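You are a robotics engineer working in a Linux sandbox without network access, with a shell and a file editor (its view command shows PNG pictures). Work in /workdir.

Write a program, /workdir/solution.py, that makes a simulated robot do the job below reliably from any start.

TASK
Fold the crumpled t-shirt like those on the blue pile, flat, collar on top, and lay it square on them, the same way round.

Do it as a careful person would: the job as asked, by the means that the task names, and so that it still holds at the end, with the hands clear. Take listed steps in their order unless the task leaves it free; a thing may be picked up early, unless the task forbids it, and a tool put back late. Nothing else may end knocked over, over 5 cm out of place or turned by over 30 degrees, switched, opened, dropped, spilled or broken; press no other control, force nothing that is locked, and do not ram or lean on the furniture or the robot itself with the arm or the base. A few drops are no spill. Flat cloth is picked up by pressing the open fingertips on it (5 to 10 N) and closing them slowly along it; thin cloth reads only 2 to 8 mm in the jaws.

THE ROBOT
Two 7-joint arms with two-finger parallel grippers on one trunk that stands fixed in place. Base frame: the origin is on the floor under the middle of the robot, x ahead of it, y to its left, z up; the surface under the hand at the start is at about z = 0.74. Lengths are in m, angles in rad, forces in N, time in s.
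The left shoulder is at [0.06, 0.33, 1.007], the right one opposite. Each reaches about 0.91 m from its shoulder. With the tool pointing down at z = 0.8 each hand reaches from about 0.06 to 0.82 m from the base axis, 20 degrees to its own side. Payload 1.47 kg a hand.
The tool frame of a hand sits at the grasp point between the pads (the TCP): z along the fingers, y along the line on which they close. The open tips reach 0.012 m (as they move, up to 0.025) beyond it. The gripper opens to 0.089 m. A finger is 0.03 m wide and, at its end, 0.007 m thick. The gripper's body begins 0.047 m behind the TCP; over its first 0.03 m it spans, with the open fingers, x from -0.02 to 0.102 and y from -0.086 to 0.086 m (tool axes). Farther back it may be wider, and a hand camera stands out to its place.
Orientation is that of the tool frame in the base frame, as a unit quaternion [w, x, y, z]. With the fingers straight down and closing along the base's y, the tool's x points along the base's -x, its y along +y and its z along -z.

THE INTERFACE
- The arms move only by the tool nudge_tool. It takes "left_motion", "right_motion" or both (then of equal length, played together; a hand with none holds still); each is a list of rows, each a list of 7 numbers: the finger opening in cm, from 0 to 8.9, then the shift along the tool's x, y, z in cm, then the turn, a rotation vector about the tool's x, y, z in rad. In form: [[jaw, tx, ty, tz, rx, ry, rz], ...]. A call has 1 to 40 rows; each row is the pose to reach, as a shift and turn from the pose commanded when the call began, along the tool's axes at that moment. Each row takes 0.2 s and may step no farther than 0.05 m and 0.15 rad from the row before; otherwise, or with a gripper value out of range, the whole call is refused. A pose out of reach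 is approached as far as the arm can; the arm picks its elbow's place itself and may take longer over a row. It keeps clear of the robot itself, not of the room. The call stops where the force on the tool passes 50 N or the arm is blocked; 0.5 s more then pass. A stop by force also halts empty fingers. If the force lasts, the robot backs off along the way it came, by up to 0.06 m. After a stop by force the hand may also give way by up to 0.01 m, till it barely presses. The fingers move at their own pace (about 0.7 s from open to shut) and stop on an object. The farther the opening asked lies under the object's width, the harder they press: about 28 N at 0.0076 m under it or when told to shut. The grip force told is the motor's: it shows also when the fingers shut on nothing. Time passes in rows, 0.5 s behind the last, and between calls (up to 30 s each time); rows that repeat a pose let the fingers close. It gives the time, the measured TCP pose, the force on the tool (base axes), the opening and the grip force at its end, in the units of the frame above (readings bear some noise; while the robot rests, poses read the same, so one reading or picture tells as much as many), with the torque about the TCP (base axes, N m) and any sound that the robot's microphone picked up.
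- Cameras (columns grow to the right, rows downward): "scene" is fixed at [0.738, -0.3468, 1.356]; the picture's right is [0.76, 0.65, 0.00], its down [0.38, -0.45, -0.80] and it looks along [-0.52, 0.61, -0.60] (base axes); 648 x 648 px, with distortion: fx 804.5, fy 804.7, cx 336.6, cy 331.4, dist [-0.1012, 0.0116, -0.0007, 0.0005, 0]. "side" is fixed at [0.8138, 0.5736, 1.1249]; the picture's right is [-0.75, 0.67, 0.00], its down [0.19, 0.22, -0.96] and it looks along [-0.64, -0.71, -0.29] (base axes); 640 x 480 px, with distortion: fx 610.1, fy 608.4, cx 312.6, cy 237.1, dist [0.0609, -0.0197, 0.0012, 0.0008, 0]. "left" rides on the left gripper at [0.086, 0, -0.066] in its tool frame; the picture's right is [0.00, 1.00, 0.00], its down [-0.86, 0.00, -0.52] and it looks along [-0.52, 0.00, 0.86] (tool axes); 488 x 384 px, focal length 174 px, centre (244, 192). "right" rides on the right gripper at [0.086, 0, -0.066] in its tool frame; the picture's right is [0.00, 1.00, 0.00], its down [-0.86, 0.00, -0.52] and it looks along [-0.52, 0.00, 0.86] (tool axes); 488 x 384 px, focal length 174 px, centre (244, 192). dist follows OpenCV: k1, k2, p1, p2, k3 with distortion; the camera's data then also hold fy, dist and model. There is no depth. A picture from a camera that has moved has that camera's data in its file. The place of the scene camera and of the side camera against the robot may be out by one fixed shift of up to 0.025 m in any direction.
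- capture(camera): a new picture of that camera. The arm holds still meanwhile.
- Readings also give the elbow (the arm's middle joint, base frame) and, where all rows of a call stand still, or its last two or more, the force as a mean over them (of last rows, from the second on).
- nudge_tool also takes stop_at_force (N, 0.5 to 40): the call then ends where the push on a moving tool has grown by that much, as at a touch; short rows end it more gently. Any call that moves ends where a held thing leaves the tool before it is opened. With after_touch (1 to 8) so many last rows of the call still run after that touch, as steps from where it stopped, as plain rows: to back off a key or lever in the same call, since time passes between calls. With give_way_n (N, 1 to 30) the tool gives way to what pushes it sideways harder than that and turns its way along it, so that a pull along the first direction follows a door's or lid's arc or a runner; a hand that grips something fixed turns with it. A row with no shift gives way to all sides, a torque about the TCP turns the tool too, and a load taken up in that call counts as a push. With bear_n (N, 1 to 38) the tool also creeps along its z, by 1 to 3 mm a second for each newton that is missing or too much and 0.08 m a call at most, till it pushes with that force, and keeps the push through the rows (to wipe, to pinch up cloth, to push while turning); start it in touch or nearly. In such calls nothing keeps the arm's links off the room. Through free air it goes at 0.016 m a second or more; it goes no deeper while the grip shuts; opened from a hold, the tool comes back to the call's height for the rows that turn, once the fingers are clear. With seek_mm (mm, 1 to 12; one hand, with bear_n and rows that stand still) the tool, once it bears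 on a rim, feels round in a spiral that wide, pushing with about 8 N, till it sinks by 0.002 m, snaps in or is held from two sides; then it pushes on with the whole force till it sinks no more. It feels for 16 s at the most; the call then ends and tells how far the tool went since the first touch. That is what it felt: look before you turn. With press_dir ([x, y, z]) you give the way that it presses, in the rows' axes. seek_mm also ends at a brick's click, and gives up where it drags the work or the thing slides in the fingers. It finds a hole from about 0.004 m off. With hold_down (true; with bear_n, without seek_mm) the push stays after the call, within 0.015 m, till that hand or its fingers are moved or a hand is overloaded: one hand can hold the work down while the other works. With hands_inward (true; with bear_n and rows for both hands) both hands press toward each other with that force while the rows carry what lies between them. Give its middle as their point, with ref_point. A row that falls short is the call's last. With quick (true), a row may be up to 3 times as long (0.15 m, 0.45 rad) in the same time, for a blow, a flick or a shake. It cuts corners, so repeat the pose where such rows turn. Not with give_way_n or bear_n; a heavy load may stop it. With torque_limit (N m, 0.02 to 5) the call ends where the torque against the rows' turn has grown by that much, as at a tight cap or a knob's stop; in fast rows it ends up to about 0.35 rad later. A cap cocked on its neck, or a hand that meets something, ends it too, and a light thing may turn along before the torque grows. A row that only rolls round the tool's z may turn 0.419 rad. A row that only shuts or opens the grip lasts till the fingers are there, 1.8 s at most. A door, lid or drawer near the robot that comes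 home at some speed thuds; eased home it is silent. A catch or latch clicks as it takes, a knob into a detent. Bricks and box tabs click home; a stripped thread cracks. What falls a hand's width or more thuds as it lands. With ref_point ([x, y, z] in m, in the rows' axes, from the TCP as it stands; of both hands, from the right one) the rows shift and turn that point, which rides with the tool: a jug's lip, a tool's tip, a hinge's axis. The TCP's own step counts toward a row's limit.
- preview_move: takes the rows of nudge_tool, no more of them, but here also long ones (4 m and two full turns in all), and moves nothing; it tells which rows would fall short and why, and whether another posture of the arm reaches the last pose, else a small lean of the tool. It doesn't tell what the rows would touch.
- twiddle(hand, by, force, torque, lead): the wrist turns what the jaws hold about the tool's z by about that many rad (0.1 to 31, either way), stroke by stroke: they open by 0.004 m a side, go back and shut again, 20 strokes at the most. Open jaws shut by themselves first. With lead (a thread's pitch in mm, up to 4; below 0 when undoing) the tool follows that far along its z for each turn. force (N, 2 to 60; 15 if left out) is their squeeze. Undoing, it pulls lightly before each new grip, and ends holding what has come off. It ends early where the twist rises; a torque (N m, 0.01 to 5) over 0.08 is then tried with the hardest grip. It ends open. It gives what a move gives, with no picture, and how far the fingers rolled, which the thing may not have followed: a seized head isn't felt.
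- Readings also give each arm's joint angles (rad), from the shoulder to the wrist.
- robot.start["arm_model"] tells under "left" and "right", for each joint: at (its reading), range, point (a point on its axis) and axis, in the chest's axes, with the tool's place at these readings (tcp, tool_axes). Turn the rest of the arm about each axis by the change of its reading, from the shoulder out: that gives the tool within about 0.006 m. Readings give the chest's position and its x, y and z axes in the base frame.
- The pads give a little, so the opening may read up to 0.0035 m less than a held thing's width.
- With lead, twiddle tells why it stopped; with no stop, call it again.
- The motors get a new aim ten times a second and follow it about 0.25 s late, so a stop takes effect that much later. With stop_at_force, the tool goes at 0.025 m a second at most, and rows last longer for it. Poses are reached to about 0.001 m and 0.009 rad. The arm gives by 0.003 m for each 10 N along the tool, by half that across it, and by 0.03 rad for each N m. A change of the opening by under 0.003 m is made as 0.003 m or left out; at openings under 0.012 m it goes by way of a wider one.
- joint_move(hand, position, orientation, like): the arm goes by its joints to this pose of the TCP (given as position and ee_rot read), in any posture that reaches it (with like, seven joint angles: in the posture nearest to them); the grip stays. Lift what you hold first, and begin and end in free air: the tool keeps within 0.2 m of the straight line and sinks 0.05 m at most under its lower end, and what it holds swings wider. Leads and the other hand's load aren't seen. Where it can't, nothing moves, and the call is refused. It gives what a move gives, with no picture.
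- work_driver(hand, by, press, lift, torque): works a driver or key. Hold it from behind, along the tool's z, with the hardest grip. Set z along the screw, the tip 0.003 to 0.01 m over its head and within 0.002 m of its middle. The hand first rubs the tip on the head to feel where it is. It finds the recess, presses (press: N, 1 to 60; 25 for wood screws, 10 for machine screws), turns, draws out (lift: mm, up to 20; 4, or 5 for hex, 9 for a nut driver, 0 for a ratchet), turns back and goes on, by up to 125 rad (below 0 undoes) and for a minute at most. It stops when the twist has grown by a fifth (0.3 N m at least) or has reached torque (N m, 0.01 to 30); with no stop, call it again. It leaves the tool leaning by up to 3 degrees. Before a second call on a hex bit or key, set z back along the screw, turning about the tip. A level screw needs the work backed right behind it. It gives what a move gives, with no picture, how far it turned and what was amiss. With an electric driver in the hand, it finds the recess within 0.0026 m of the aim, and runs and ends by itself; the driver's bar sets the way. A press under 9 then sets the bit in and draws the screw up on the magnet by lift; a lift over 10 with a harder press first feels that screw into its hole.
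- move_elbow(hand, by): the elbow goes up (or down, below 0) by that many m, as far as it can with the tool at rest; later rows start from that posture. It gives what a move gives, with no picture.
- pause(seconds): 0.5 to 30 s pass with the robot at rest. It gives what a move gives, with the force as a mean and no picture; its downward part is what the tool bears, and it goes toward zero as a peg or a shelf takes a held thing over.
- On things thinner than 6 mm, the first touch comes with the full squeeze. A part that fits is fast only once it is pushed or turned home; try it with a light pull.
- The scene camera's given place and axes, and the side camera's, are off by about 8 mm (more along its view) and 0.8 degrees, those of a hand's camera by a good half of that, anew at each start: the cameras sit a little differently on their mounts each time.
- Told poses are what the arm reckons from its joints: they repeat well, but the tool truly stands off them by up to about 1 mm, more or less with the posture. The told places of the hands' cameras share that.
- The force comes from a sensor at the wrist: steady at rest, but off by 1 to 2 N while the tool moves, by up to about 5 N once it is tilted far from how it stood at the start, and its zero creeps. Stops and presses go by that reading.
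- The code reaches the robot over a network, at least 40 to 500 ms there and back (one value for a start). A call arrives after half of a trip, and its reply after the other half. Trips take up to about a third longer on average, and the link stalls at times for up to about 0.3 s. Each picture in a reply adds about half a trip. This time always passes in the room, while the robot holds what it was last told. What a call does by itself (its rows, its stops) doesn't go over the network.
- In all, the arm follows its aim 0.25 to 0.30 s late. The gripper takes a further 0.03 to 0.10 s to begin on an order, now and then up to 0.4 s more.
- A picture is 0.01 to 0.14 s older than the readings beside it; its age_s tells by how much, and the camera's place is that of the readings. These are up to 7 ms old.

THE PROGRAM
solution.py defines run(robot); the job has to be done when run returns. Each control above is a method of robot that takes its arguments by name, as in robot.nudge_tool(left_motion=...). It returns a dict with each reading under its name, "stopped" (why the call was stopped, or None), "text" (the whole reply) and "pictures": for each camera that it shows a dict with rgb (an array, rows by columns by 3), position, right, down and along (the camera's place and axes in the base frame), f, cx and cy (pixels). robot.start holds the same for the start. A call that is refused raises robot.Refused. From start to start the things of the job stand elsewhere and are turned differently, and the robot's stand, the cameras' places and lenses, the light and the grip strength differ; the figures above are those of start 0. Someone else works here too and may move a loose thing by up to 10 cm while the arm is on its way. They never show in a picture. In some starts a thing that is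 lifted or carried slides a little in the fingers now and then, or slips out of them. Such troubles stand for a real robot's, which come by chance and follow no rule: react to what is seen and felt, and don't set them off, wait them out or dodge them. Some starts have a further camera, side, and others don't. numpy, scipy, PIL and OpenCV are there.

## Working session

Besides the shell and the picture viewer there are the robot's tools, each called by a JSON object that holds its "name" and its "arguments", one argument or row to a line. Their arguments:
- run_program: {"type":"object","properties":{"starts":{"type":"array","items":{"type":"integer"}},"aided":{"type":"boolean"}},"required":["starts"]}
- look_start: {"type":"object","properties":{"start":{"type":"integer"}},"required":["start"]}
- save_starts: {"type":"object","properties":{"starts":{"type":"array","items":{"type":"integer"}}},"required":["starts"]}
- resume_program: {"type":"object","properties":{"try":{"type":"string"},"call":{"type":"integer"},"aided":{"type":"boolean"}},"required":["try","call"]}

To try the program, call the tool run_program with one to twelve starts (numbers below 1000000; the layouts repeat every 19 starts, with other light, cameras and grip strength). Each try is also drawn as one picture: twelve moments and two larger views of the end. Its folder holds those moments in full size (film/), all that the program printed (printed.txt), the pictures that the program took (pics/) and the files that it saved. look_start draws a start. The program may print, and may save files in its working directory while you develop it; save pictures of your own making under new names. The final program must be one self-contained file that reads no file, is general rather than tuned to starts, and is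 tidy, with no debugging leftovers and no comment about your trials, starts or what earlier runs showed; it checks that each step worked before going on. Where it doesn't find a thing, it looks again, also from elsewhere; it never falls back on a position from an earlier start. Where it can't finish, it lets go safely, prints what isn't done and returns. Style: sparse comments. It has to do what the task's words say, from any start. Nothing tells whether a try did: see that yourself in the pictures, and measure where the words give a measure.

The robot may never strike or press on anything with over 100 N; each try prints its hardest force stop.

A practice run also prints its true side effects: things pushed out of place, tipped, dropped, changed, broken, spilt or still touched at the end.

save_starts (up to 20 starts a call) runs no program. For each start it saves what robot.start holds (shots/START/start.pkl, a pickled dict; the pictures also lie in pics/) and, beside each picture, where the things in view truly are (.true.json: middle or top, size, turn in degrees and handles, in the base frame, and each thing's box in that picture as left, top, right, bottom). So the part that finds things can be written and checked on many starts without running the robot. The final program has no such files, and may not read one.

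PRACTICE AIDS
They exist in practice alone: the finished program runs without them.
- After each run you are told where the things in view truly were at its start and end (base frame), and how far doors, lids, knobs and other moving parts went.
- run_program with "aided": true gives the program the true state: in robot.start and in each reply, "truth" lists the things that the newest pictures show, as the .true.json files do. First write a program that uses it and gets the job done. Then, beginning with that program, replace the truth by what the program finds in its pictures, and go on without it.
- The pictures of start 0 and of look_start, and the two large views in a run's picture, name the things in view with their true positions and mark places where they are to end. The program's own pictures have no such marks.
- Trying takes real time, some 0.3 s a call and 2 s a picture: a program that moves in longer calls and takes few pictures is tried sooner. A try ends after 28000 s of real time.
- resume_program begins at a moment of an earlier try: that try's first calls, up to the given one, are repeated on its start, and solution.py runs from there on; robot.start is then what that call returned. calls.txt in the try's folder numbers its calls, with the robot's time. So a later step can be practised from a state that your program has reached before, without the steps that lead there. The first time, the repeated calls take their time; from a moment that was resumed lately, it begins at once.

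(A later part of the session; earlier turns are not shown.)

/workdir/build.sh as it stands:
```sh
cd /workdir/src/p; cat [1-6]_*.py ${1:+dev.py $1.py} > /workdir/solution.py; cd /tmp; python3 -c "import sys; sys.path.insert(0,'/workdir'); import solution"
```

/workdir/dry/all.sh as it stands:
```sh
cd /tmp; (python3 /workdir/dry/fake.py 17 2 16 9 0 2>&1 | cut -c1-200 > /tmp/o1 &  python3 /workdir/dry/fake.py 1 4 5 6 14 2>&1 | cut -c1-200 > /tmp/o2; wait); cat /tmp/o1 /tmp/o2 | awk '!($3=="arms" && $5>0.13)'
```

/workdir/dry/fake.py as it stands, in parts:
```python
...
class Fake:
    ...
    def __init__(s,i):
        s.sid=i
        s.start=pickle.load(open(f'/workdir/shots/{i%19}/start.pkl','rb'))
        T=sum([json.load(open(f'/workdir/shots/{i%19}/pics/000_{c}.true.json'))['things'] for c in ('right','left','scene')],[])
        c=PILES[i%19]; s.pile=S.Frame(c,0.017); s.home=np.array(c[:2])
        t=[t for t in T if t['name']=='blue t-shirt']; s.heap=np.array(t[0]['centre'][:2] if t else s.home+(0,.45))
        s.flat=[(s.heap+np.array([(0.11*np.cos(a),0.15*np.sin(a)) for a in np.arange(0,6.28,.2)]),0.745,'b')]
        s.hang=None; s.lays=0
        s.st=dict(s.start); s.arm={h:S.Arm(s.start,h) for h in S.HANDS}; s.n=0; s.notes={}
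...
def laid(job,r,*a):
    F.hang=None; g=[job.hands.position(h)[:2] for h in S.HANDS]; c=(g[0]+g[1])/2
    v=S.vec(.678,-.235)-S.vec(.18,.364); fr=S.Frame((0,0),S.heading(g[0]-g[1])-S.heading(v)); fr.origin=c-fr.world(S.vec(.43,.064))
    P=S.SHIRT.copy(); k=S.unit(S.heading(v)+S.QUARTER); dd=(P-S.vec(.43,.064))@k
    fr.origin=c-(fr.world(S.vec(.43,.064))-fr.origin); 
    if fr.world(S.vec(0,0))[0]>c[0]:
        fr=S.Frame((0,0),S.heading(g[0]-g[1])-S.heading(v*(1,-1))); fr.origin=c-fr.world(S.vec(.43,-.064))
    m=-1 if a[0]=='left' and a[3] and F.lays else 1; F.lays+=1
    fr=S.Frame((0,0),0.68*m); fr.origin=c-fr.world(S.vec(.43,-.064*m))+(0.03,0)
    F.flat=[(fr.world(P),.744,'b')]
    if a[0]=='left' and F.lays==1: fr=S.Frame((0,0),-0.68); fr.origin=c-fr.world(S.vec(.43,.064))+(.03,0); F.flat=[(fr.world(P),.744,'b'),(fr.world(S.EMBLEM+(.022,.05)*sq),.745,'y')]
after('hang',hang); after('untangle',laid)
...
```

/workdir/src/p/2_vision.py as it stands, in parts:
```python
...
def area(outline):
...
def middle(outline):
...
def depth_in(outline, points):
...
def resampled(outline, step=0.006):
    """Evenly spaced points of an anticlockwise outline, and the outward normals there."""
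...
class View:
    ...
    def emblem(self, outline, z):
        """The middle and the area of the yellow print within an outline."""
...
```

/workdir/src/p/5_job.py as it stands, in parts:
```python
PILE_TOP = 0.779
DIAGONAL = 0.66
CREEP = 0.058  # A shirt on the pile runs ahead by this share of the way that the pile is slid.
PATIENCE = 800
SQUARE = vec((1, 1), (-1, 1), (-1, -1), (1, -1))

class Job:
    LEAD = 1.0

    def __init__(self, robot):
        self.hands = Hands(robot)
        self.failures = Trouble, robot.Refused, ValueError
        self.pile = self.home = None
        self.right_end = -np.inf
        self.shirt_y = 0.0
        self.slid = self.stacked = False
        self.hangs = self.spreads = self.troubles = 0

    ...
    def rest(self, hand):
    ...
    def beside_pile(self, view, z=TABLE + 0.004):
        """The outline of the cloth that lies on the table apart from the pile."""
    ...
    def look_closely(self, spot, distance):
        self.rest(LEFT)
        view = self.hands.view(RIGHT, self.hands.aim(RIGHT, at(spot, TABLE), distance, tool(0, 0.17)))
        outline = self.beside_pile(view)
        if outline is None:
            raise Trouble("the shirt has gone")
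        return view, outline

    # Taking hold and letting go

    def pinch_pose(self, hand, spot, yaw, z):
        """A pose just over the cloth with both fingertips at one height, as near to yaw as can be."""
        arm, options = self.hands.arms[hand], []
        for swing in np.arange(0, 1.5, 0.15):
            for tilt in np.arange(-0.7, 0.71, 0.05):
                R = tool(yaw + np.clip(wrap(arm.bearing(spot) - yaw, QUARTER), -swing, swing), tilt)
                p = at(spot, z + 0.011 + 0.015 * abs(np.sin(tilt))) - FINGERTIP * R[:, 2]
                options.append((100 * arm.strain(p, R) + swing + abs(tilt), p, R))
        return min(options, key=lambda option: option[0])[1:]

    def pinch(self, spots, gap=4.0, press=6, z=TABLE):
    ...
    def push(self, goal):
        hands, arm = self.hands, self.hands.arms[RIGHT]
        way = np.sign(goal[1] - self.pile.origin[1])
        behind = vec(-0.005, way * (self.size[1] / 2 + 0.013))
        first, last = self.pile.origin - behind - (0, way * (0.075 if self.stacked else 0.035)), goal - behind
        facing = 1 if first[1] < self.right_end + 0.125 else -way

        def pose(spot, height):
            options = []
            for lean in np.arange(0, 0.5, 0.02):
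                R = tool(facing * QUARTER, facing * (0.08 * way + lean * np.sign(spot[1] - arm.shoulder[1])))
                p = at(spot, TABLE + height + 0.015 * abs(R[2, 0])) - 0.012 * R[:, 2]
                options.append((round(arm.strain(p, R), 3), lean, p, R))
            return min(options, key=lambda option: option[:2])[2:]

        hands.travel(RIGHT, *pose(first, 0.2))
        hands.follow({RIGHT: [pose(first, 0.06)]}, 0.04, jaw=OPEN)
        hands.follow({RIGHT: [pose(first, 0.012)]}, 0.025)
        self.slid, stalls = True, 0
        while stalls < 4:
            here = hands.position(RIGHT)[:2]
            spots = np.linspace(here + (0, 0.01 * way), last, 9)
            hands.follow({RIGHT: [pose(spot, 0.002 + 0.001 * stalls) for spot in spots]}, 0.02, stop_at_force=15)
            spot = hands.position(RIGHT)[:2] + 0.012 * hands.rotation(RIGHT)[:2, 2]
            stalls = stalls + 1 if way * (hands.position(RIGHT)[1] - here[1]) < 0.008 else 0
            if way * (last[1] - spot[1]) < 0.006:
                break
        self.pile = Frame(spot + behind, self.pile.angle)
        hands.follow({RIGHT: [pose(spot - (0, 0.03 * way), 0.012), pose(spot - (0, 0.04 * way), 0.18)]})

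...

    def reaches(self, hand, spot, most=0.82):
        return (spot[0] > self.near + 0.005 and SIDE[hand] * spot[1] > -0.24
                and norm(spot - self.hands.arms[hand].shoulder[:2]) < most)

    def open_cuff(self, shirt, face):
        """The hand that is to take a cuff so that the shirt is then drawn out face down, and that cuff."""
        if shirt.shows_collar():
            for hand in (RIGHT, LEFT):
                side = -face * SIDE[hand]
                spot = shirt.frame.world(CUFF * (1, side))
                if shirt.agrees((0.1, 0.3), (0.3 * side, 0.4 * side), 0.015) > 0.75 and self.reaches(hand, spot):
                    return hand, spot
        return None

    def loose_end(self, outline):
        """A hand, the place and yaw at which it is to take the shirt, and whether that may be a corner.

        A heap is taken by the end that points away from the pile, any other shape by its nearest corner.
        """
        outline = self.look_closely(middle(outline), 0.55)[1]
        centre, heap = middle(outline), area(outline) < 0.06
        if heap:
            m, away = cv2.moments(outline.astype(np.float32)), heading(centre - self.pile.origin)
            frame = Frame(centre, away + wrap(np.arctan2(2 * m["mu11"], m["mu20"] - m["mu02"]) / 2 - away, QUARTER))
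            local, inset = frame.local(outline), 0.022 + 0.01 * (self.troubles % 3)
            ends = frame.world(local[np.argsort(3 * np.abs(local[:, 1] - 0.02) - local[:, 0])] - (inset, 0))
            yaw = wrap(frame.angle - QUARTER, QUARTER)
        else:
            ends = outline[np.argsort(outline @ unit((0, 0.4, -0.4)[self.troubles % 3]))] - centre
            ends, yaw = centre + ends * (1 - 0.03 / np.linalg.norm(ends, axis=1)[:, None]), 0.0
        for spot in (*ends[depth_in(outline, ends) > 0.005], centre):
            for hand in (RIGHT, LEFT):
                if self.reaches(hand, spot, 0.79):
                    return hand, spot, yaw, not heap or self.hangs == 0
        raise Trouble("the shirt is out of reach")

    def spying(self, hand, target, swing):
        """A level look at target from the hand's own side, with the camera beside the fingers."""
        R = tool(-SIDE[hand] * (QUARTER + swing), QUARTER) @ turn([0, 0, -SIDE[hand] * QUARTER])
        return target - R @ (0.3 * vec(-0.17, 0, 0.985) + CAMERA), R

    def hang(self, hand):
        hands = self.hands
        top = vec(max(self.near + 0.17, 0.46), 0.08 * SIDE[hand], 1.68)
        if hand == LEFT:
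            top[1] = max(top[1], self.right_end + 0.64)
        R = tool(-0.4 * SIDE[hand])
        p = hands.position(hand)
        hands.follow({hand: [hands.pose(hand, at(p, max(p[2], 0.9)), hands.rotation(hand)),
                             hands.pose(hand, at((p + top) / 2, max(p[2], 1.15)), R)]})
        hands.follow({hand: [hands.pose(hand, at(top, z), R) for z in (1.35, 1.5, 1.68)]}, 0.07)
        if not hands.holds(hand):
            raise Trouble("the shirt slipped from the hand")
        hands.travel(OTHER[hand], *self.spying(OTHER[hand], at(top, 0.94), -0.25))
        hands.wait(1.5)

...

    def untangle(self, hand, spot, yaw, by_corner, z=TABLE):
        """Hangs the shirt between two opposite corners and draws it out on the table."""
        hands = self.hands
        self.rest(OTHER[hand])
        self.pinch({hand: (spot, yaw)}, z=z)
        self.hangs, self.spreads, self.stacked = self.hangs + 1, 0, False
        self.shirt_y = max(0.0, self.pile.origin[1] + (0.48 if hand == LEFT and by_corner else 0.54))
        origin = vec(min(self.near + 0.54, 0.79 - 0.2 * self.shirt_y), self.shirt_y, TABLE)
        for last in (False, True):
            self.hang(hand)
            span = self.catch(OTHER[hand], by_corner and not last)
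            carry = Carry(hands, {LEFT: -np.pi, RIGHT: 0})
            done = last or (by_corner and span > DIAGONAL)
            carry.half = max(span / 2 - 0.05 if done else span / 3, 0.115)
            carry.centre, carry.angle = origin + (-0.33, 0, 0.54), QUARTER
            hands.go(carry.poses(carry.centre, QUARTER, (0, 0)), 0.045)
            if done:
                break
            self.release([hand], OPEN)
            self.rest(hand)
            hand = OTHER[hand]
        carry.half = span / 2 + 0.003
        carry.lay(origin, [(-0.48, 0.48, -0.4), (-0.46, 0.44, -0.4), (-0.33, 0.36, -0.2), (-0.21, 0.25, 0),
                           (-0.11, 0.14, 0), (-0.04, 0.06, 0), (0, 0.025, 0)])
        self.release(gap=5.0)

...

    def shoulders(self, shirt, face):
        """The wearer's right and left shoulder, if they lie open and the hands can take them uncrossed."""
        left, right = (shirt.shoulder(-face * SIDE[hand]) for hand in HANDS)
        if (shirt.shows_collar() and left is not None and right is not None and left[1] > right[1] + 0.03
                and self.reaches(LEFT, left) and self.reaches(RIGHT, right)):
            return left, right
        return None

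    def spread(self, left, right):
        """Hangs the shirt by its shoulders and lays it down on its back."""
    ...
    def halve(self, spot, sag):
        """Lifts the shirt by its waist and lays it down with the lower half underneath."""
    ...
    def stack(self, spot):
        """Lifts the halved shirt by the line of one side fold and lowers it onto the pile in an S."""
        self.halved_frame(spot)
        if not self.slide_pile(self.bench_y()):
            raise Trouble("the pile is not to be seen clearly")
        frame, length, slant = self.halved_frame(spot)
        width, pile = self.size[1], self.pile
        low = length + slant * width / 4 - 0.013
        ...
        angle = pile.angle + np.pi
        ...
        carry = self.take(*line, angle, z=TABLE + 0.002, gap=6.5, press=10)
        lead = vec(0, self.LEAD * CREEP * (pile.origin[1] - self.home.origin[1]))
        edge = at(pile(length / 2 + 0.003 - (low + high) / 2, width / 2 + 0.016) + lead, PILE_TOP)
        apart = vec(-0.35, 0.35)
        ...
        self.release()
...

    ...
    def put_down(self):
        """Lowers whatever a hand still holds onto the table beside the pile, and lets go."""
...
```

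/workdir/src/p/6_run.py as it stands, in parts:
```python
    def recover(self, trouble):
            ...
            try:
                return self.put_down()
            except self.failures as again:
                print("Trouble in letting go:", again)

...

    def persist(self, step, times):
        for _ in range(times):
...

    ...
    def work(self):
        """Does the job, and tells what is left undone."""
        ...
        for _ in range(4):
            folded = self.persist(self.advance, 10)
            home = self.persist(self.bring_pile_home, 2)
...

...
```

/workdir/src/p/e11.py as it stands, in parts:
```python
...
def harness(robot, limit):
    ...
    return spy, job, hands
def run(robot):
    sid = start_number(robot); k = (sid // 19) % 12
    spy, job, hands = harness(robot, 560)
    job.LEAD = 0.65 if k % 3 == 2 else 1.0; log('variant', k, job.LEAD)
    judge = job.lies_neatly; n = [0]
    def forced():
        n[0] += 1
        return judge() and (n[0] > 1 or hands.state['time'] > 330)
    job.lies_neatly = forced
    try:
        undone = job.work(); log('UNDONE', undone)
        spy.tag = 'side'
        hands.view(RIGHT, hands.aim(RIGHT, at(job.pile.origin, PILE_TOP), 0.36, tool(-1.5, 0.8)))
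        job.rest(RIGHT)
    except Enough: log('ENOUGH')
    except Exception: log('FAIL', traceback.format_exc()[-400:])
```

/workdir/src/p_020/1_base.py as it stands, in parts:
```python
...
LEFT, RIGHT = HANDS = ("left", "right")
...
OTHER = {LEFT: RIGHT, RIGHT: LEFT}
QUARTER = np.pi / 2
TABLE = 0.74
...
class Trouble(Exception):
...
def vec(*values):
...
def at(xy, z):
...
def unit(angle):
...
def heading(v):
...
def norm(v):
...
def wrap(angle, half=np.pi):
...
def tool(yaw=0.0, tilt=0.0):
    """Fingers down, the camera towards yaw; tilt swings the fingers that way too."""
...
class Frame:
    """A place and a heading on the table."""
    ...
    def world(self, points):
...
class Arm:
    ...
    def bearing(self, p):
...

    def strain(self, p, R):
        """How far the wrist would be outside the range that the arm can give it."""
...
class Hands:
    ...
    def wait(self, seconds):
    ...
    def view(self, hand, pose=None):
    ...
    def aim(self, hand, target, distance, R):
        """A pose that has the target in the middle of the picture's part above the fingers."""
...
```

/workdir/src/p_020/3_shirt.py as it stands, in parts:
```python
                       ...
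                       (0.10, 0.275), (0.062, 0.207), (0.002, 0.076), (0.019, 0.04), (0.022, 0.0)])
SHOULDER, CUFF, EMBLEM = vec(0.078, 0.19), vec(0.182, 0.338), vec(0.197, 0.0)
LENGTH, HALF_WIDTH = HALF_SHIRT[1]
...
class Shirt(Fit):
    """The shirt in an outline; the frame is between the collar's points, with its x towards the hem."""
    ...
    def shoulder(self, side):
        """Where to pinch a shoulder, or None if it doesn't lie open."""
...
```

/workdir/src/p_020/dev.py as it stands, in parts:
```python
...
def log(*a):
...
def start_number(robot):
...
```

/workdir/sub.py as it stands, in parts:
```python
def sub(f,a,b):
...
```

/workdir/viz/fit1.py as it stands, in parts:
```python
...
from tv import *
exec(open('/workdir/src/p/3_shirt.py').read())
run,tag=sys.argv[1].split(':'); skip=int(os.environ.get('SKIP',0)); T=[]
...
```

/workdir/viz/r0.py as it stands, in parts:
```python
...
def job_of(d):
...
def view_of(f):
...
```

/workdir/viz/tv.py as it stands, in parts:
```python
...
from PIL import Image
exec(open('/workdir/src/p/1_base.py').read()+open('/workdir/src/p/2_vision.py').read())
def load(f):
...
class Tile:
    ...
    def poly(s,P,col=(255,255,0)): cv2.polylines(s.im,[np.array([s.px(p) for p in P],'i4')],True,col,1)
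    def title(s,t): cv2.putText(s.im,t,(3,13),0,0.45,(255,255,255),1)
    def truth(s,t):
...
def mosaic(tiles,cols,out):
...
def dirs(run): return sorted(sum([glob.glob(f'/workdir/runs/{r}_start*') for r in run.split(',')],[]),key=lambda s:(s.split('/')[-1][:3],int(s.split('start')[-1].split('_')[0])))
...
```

View /workdir/viz/a.png

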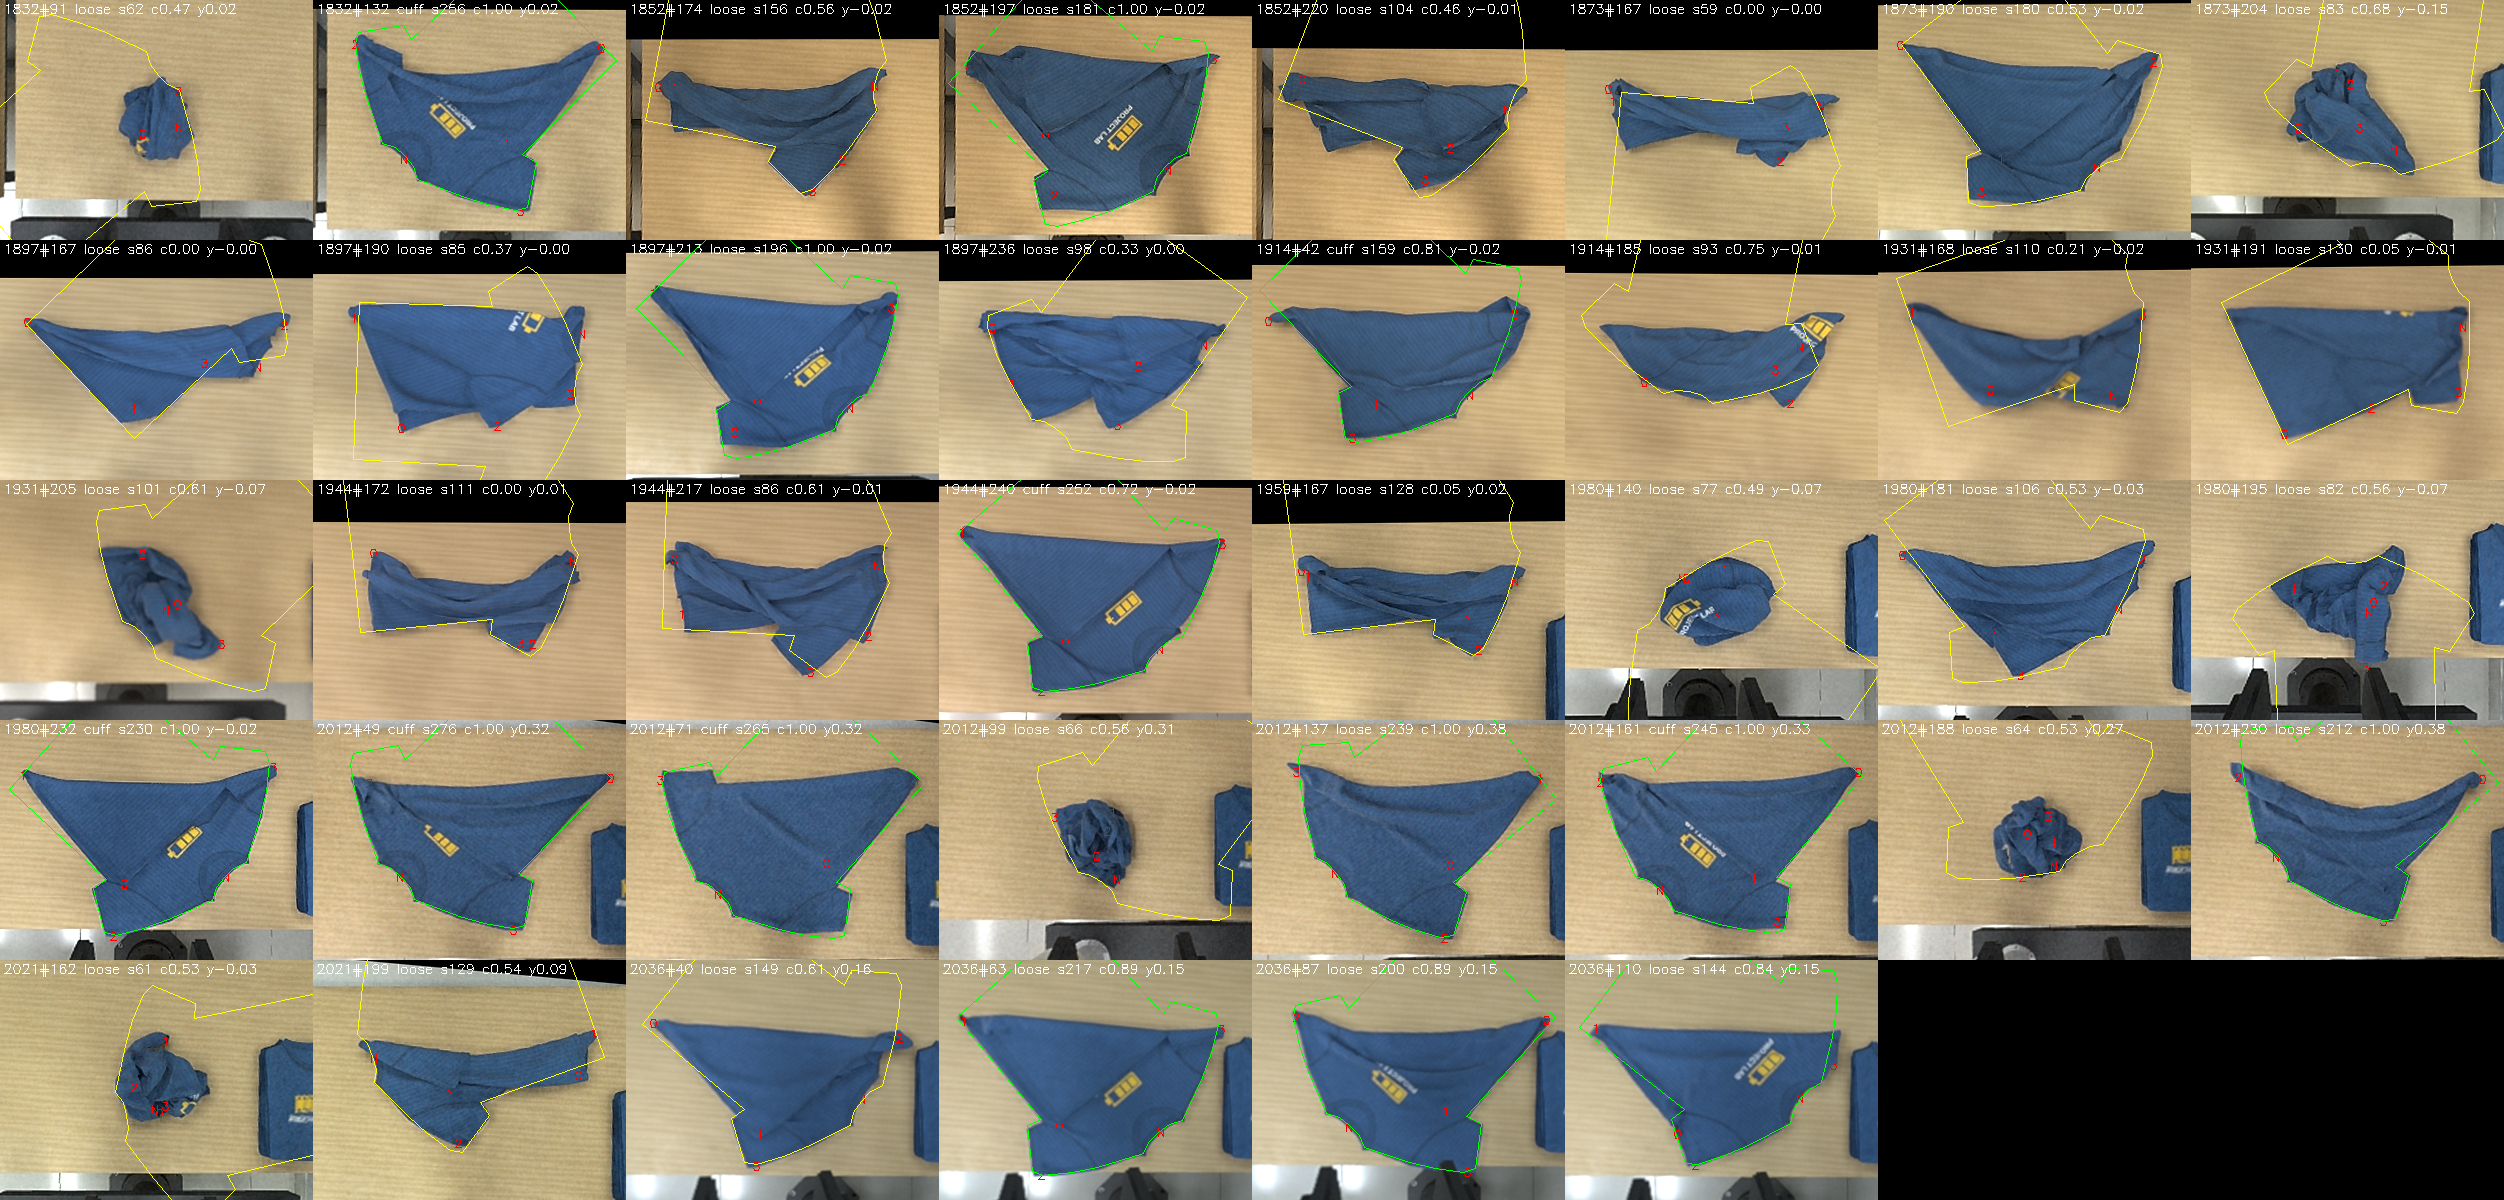

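```bash
cd /workdir; python3 - <<'E'
import re,glob,numpy as np
out=[]
for d in sorted(glob.glob('runs/0[12]*_start*')):
    try: L=open(d+'/log.txt').read().split('\n')
    except: continue
    for i,l in enumerate(L):
        if 'bear_n' in l:
            for x in L[i+1:i+3]:
                m=re.match(r'\s+(left|right) \[(.*?), (.*?), (.*?)\].*jaw (\S+) (.*)',x)
                if m:
                    s=1 if m[1]=='left' else -1; p=np.array([float(m[2]),float(m[3])]); v=p-(0.06,0.33*s)
                    out.append((round(-s*np.arctan2(v[1],v[0]),2),round(np.hypot(*v),2),m[1],p.tolist(),m[6],d[5:8],d[-4:],l.split()[4][:20]))
for o in sorted(out)[-12:]: print(*o)
E
grep -h -A1 "bear_n" runs/021_start1852/log.txt | sed -n '/t=3[234]/,+1p' | cut -c1-160; grep -h -A3 "REFUSED joint" runs/021_start2012/log.txt | cut -c1-170 | head -8; grep -h -A1 "_open\|find_shirt<advance<persist$" runs/021_start2012/log.txt | grep truth | cut -c1-150
```

```text
1.04 0.87 right [0.5, 0.415] 0.1 [1.0, 1.3, -0.0, 0.5, 0.0, 0.6, 0.0] 010 t603 {'bear_n':
1.05 0.65 right [0.384, 0.238] [1.1, 0.9, 0.0, 1.4, -0.0, 0.9, 1.0] 021 2036 pinch<untangle<advan
1.06 0.54 left [0.324, -0.139] [1.0, 0.5, 0.1, 2.0, -0.0, 0.7, 1.1] 021 1832 pinch<untangle<advan
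1.08 0.72 right [0.398, 0.305] [1.1, 1.0, 0.0, 1.1, -0.1, 0.9, 0.6] 013 t989 pinch<untangle
1.08 0.72 right [0.398, 0.306] [1.1, 1.0, 0.0, 1.2, -0.1, 0.8, 0.6] 016 1236 pinch<untangle
1.08 0.72 right [0.398, 0.309] [1.1, 1.0, 0.0, 1.2, -0.1, 0.8, 0.6] 020 1635 pinch<untangle<advan
1.09 0.85 right [0.455, 0.419] [0.7, 1.7, 1.4, 0.7, -1.8, 0.7, 0.5] 014 t966 pinch<take
1.11 0.72 right [0.381, 0.31] [1.1, 1.0, 0.0, 1.2, -0.1, 0.8, 0.2] 020 1696 pinch<take<spread
1.11 0.87 right [0.447, 0.453] [1.0, 1.7, 0.8, 0.3, -1.2, 0.4, 0.4] 014 t966 pinch<take
1.13 0.55 left [0.295, -0.166] [1.1, 0.5, 0.0, 1.9, -0.0, 0.7, 1.1] 020 1802 pinch<untangle<advan
1.2 0.74 right [0.327, 0.363] [1.2, 1.0, 0.0, 1.1, -0.1, 0.8, 0.4] 016 1176 pinch<take<spread
1.27 0.71 right [0.274, 0.351] [1.3, 1.0, 0.0, 1.1, -0.2, 0.9, 0.6] 020 1613 pinch<take<spread
#120 t=329.9 real=3218 nudge4 pinch<untangle<advance {'bear_n': 6} 
     right [0.59, -0.786, 0.815]  F [0.2, 0.0, 0.0] jaw 0.0 [-0.7, 0.9, 0.0, 1.1, 0.1, 1.0, -0.8]
#125 t=338.4 real=3268 nudge4 pinch<untangle<advance {'bear_n': 6} 
     right [0.588, -0.785, 0.811]  F [0.3, -0.4, 0.0] jaw 0.0 [-0.7, 0.9, -0.0, 1.1, 0.1, 1.0, -0.8]
REFUSED joint_move look_closely<loose_end<advance it found no way there; nothing moved
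#26 t=58.0 real=77 nudge4 look_closely<loose_end<advance {'quick': True} 
     right [0.219, 0.29, 1.175] ERR=0.049 F [-0.3, 0.0, -0.2] jaw 0.089 [1.3, 0.3, 0.1, 1.2, -0.3, 1.2, 1.5]
#27 capture right look_closely<loose_end<advance
--
REFUSED joint_move put_down<recover<persist it found no way there; nothing moved
#93 t=238.8 real=2214 nudge5 put_down<recover<persist {'quick': True} 
     right [0.393, 0.264, 1.449]  F [1.3, 1.8, -2.0] jaw 0.002 [0.6, 0.2, 0.5, 1.1, -0.2, 0.5, 0.3]
     truth [[0.402, 0.433, 0.741], [0.403, 0.485, 0.741], [0.369, 0.623, 0.741], [0.443, 0.536, 0.741]] [0.37, 0.499, 0.838] 0.12 0.869 None None
     truth [[0.722, -0.107, 0.747], [0.415, 0.196, 0.756], [0.707, 0.618, 0.78], [0.265, 0.185, 0.749]] [0.423, 0.526, 0.742] 0.61 0.784 None None
     truth [[0.47, 0.188, 0.747], [0.717, -0.083, 0.748], [0.29, 0.173, 0.741], [0.719, 0.686, 0.747]] [0.375, 0.517, 0.742] 0.71 0.776 None None
     truth [[0.37, 0.306, 0.805], [0.504, 0.256, 0.822], [0.445, 0.275, 0.745], [0.489, 0.432, 0.745]] [0.302, 0.248, 0.747] 0.13 0.89 None None
     truth [[0.448, 0.249, 0.742], [0.709, -0.02, 0.742], [0.229, 0.269, 0.749], [0.728, 0.712, 0.767]] [0.424, 0.599, 0.742] 0.63 0.788 None None
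     truth [[0.728, -0.079, 0.742], [0.409, 0.233, 0.749], [0.697, 0.696, 0.75], [0.277, 0.166, 0.741]] [0.373, 0.52, 0.742] 0.67 0.766 None None
     truth [[0.453, 0.295, 0.763], [0.428, 0.214, 0.741], [0.325, 0.31, 0.741], [0.507, 0.23, 0.819]] [0.356, 0.217, 0.786] 0.13 0.867 None None
     truth [[0.712, -0.022, 0.742], [0.374, 0.276, 0.754], [0.719, 0.71, 0.772], [0.288, 0.274, 0.746]] [0.478, 0.598, 0.742] 0.48 0.786 None None
```

```bash
cd /workdir; PYTHONPATH=/workdir python3 - <<'E'
from sub import sub
sub('5_job.py','''CREEP = 0.058  # A shirt on the pile runs ahead by this share of the way that the pile is slid.
PATIENCE = 800
''','''CREEP = 0.035  # A shirt on the pile runs ahead by about this share of the way that the pile is slid.
PATIENCE = 900
''')
sub('5_job.py','''    LEAD = 1.0

''','')
sub('5_job.py','self.LEAD * CREEP','CREEP')
sub('5_job.py','width / 2 + 0.016) + lead','width / 2 + 0.012) + lead')
sub('5_job.py','width, pile = self.size[1], self.pile','width, pile = self.size[1] - 0.005, self.pile')
sub('5_job.py','''            spots = np.linspace(here + (0, 0.01 * way), last, 9)
''','''            spots = np.linspace(here + (0, 0.01 * way), here + (last - here) * min(1, 0.15 / norm(last - here)), 4)
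''')
sub('5_job.py','0.075 if self.stacked','0.06 if self.stacked')
sub('1_base.py','''    def strain(self, p, R):''','''    def inward(self, p):
        """The bearing of p towards the trunk, which the upper arm meets at about 1.3."""
        return -np.sign(self.shoulder[1]) * self.bearing(p)

    def strain(self, p, R):''')
sub('5_job.py','''                options.append((100 * arm.strain(p, R) + swing + abs(tilt), p, R))''','''                cramp = max(arm.inward(p - arm.HAND * R[:, 2]) - 1.27, 0)
                options.append((100 * arm.strain(p, R) + 30 * cramp + swing + abs(tilt), p, R))''')
s=open('/workdir/src/p/5_job.py').read()
a=s.index('    def reaches'); b=s.index('    def spying')
s=s[:a]+'''    def reaches(self, hand, spot, most=0.82):
        arm = self.hands.arms[hand]
        return spot[0] > self.near + 0.005 and arm.inward(spot) < 1.33 and norm(spot - arm.shoulder[:2]) < most

    def first_in_reach(self, spots, preferred):
        for spot in spots:
            for hand in (preferred, OTHER[preferred]):
                if self.reaches(hand, spot, 0.79):
                    return hand, spot
        raise Trouble("the shirt is out of reach")

    def loose_end(self, outline):
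        """A hand, and the place and yaw at which it is to take a heap by the end that points away from the pile."""
        outline = self.look_closely(middle(outline), 0.55)[1]
        m, away = cv2.moments(outline.astype(np.float32)), heading(middle(outline) - self.pile.origin)
        axis = np.arctan2(2 * m["mu11"], m["mu20"] - m["mu02"]) / 2
        frame = Frame(middle(outline), away + wrap(axis - away, QUARTER))
        local, inset = frame.local(outline), 0.022 + 0.01 * (self.troubles % 3)
        ends = frame.world(local[np.argsort(3 * np.abs(local[:, 1] - 0.02) - local[:, 0])] - (inset, 0))
        ends = *ends[depth_in(outline, ends) > 0.005], frame.origin
        return *self.first_in_reach(ends, RIGHT), wrap(frame.angle - QUARTER, QUARTER)

    def trailing_corner(self, outline, face):
        """The nearest corner of a shirt that was drawn out, as a rule a cuff, and the hand that lays it face down."""
        points = resampled(outline)[0]
        before, after = np.roll(points, 10, 0), np.roll(points, -10, 0)
        inward = (after - before)[:, ::-1] * (-1, 1)
        inward /= np.linalg.norm(inward, axis=1)[:, None] + 1e-9
        sharpness = np.sum(((before + after) / 2 - points) * inward, 1)
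        order = np.argsort(points @ unit((0, 0.3, -0.3)[self.troubles % 3]) - 2 * sharpness)
        spots = np.maximum((points + 0.033 * inward)[order], (self.near + 0.015, -np.inf))
        spots = *spots[depth_in(outline, spots) > 0.012], middle(outline)
        return self.first_in_reach(spots, LEFT if face * (spots[0] - spots[-1])[1] < 0 else RIGHT)

'''+s[b:]
open('/workdir/src/p/5_job.py','w').write(s)
sub('5_job.py','''(1.35, 1.5, 1.68)]}, 0.07)''','''(1.35, 1.5, 1.68)]}, 0.05)''')
sub('5_job.py','''carry.half = span / 2 + 0.003''','''carry.half = span / 2''')
sub('5_job.py','''    def untangle(self, hand, spot, yaw, by_corner, z=TABLE):''','''    def untangle(self, hand, spot, yaw=0.0, by_corner=False, **options):''')
sub('5_job.py','''self.pinch({hand: (spot, yaw)}, z=z)''','''self.pinch({hand: (spot, yaw)}, **options)''')
sub('3_shirt.py','''SHOULDER, CUFF, EMBLEM = vec(0.078, 0.19), vec(0.182, 0.338), vec(0.197, 0.0)''','''SHOULDER, EMBLEM = vec(0.078, 0.19), vec(0.197, 0.0)''')
sub('5_job.py','''    def shoulders(self, shirt, face):
        """The wearer's right and left shoulder, if they lie open and the hands can take them uncrossed."""
''','''    def shoulders(self, outline, face):
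        """The wearer's right and left shoulder, if they lie open and the hands can take them uncrossed."""
        shirt = Shirt(outline)
''')
s=open('/workdir/src/p/6_run.py').read()
a=s.index('        if outline is None:'); b=s.index('    def persist')
s=s[:a]+'''        if outline is None:
            corner = self.pile.world(0.028 - self.size / 2)
            self.untangle(RIGHT, self.pile.origin if self.troubles % 2 else corner, z=PILE_TOP + 0.02, press=10)
            return False
        face = 1 if view.emblem(outline, TABLE)[1] > 0.001 else -1
        if area(outline) < 0.06:
            self.untangle(*self.loose_end(outline), by_corner=self.hangs == 0)
        elif shoulders := self.spreads < 3 and self.shoulders(outline, face):
            # Held by the back of its shoulders, the shirt's front sags a little.
            self.stack(self.halve(self.spread(*shoulders), sag=0.009 if face < 0 else 0.0))
            return True
        else:
            self.untangle(*self.trailing_corner(outline, face), by_corner=True, press=10)
        return False

'''+s[b:]
s=s.replace("self.advance, 10)","self.advance, 12)")
s=s.replace('''            try:
                return self.put_down()''','''            try:
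                self.hands.wait(0.5)
                return self.put_down()''')
open('/workdir/src/p/6_run.py','w').write(s)
s=open('/workdir/src/p/e11.py').read()
s=s[:s.index('def run(robot):')]+'''def run(robot):
    sid = start_number(robot); k = (sid // 19) % 12
    spy, job, hands = harness(robot, 480)
    judge = job.lies_neatly; n = [0]
    def forced():
        n[0] += 1; verdict = judge()
        for tag, way in (('endL', 1), ('endR', -1)):
            spy.tag = tag
            hands.view(RIGHT, hands.aim(RIGHT, at(job.pile(-0.17 * way, 0.15 * way), PILE_TOP), 0.42, tool(-QUARTER, 0.17)))
        spy.tag = ''
        return verdict and (n[0] > 1 or hands.state['time'] > 330)
    job.lies_neatly = forced
    try:
        undone = job.work(); log('UNDONE', undone)
        job.rest(RIGHT)
    except Enough: log('ENOUGH')
    except Exception: log('FAIL', traceback.format_exc()[-400:])
'''
open('/workdir/src/p/e12.py','w').write(s)
E
sh build.sh e12; cat > viz/pick.py <<'E'
# pick.py RUNS cols : where the corner finder would take each laid-out shirt that is not to be spread
import sys; sys.path.insert(0,'/workdir/viz')
from tv import Tile,mosaic,dirs
from r0 import *
T=[]
for d in sum([dirs(r) for r in sys.argv[1].split(',')],[]):
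    j=job_of(d); L=open(d+'/log.txt').read()
    for f in sorted(glob.glob(d+'/cap_*_open.pkl')):
        n=int(f.split('cap_')[-1][:3]); v,tr=view_of(f); t=([x for x in tr or [] if x['name']=='blue t-shirt'] or [None])[0]
        P=re.findall(r'^PILE True \[(.*?), (.*?)\] (.*)',L.split(f'#{n} capture')[0],re.M)
        j.pile=S.Frame([float(x) for x in P[-1][:2]],0) if P else j.home
        o=j.beside_pile(v)
        if o is None: continue
        if S.area(o)<0.075: print(d[-4:],n,round(S.area(o),3),end=' | ')
        if S.area(o)<0.06: continue
        face=1 if v.emblem(o,S.TABLE)[1]>0.001 else -1
        if j.shoulders(o,face): continue
        h,p=j.trailing_corner(o,face)
        k=Tile(v,S.middle(o),0.33,0.45,0.0036,0.744); k.truth(t); k.poly(p+0.015*S.SQUARE,(0,255,0))
        k.title(f"{d[-4:]}#{n} {h} {face}"); T.append(k)
mosaic(T,int(sys.argv[2]),'/workdir/viz/a.png')
E
python3 viz/pick.py 020,021 7
```

```text
1613 25 0.039 | 1615 17 0.04 | 1635 17 0.04 | 1635 148 0.045 | 1655 19 0.043 | 1676 19 0.044 | 1696 17 0.039 | 1696 180 0.039 | 1718 19 0.047 | 1738 21 0.05 | 1738 35 0.064 | 1758 19 0.042 | 1779 19 0.045 | 1802 19 0.044 | 1802 48 0.044 | 1823 17 0.04 | 1832 19 0.049 | 1832 91 0.037 | 1852 21 0.049 | 1873 19 0.046 | 1873 204 0.071 | 1897 19 0.046 | 1914 19 0.047 | 1931 19 0.046 | 1931 205 0.068 | 1944 19 0.045 | 1959 19 0.043 | 1980 19 0.044 | 1980 140 0.058 | 2012 25 0.039 | 2012 99 0.042 | 2012 188 0.045 | 2021 19 0.043 | 2021 162 0.048 | 2036 17 0.041 | 
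```

View /workdir/viz/a.png

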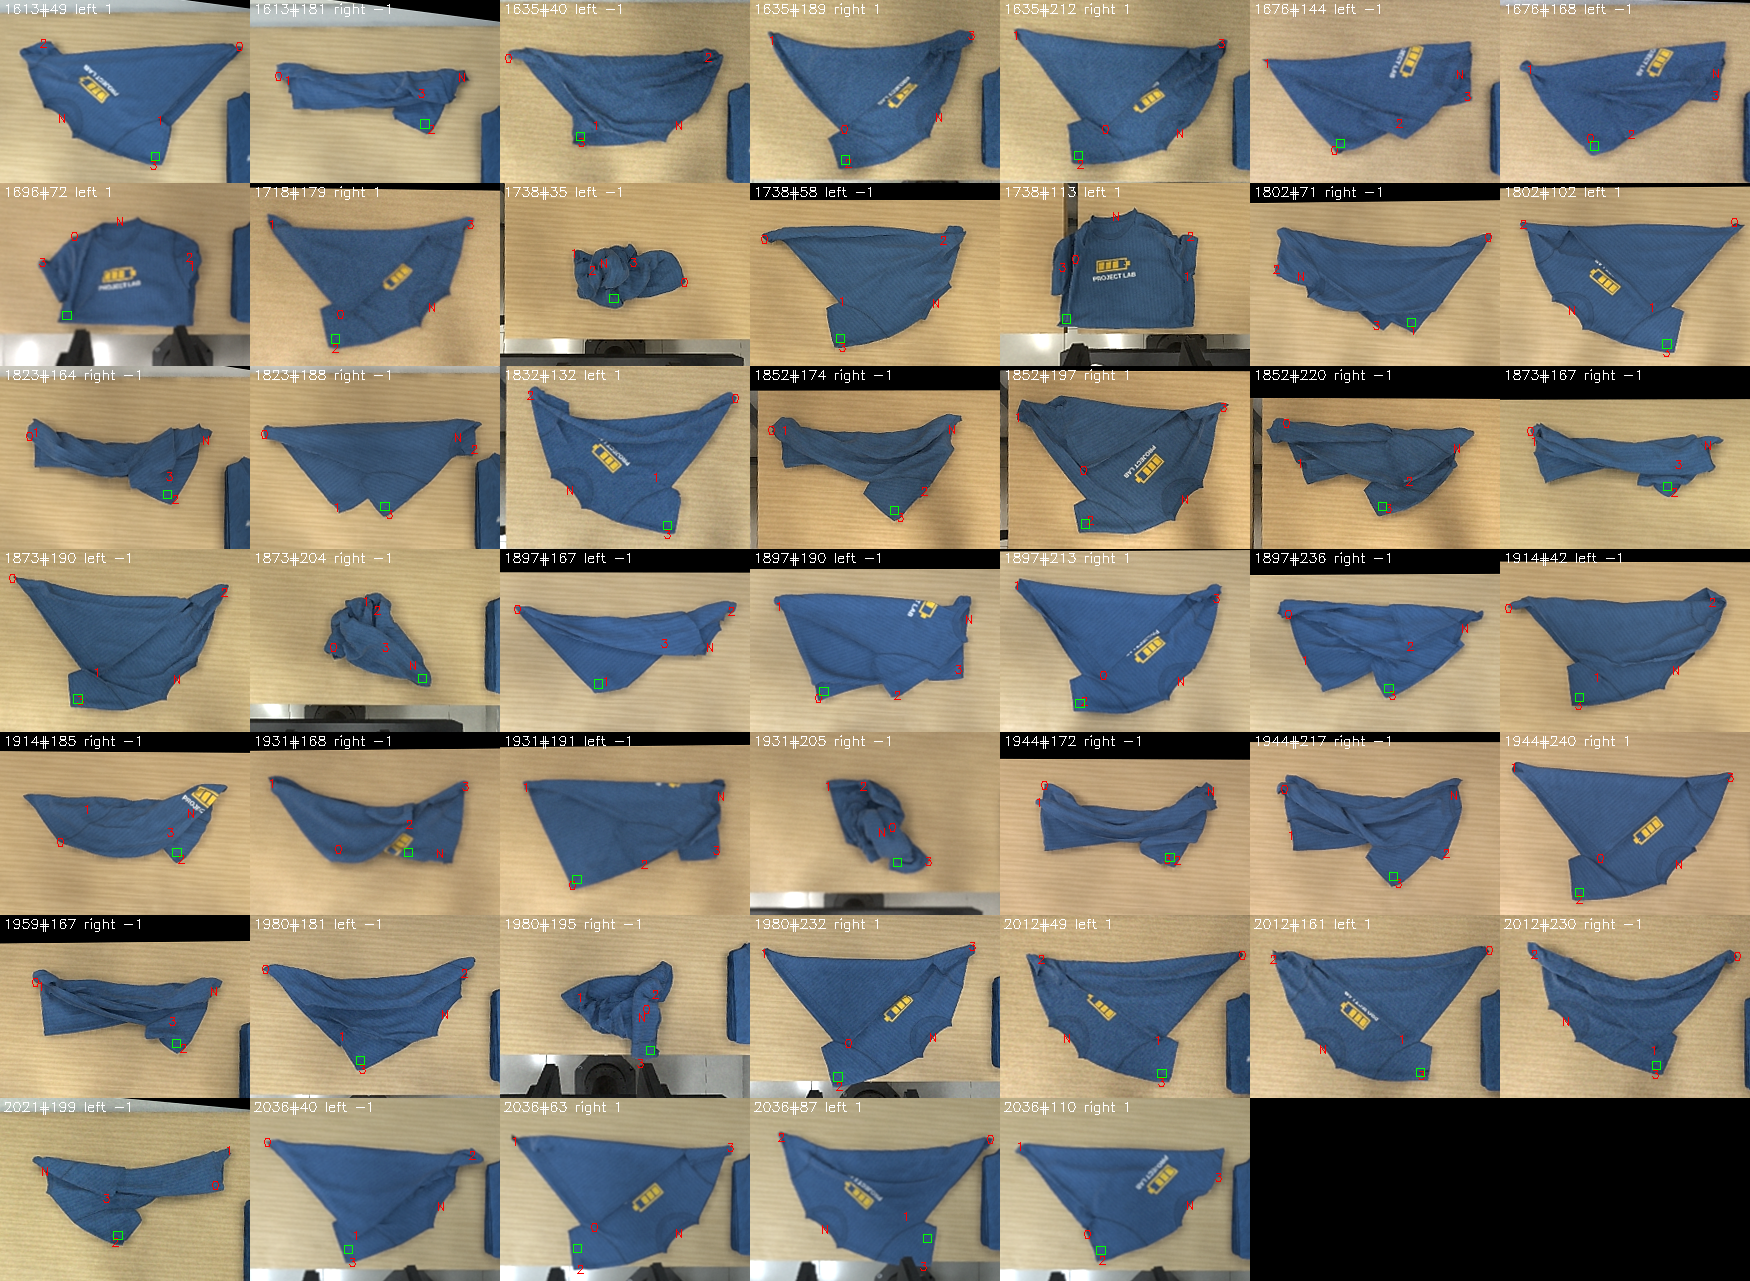

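```bash
cd /workdir; sed -i 's/if area(outline) < 0.06:/if area(outline) < 0.075:/' src/p/6_run.py; sh build.sh e12; python3 - <<'E'
s=open('/workdir/dry/fake.py').read()
s=s.replace("a[0]=='left' and a[3] and F.lays","a[0]=='left' and F.lays")
s=s.replace("(0.11*np.cos(a),0.15*np.sin(a))","(0.11*np.cos(a),0.14*np.sin(a))")
open('/workdir/dry/fake.py','w').write(s)
E
sh dry/all.sh
```

```text
== 17 [ 0.4  -0.02] time 472 calls 244
   66 untangle:901<advance:1058 drift left 1.261 [0.39, 0.63, 1.3] [1.2, -0.4, -1.3, 1.1, -0.6, 2.0, -2.0]
   67 lay:557<untangle:908 drift left 2.08 [0.72, 0.68, 0.78] [2.1, -1.3, -2.1, 1.1, -1.2, 1.0, -1.6]
   68 release:740<untangle:910 drift left 2.08 [0.72, 0.68, 0.78] [2.1, -1.3, -2.1, 1.1, -1.2, 1.0, -1.6]
   69 release:745<untangle:910 drift left 2.043 [0.71, 0.68, 0.82] [2.1, -1.2, -2.0, 1.2, -1.2, 1.1, -1.6]
== 2 [ 0.4  -0.52] time 421 calls 216
   37 lay:557<untangle:908 drift right 1.223 [0.54, -0.35, 0.97] [1.1, 0.1, -1.2, 2.0, 0.1, 1.1, -1.7]
== 16 [ 0.4  -0.67] time 429 calls 218
== 9 [ 0.45 -0.77] time 432 calls 220
== 0 [ 0.55 -0.37] time 496 calls 252
== 1 [ 0.45 -0.27] time 399 calls 206
== 4 [ 0.55 -0.57] time 416 calls 212
   126 release:745<untangle:904 short right 0.015 [0.46, -0.25, 1.44] [0.2, 0.4, 0.3, -0.0, -0.4, 2.2, -1.4]
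== 5 [ 0.55 -0.27] time 502 calls 253
   57 untangle:901<advance:1058 drift left 1.378 [0.42, 0.52, 1.3] [0.8, 0.0, -1.4, 1.0, 0.0, 2.0, -2.1]
   58 lay:557<untangle:908 drift left 2.33 [0.75, 0.57, 0.78] [2.4, -1.2, -2.3, 1.1, -0.9, 1.0, -1.5]
   59 release:740<untangle:910 drift left 2.33 [0.75, 0.57, 0.78] [2.4, -1.2, -2.3, 1.1, -0.9, 1.0, -1.5]
   60 release:745<untangle:910 drift left 2.297 [0.74, 0.57, 0.82] [2.3, -1.1, -2.3, 1.2, -0.9, 1.0, -1.5]
== 6 [ 0.5  -0.62] time 423 calls 216
   128 release:745<untangle:904 short right 0.015 [0.46, -0.25, 1.44] [0.2, 0.4, 0.4, -0.0, -0.5, 2.2, -1.4]
== 14 [ 0.5  -0.67] time 425 calls 216
   128 release:745<untangle:904 short right 0.015 [0.46, -0.25, 1.44] [0.2, 0.4, 0.5, -0.0, -0.5, 2.2, -1.4]
```

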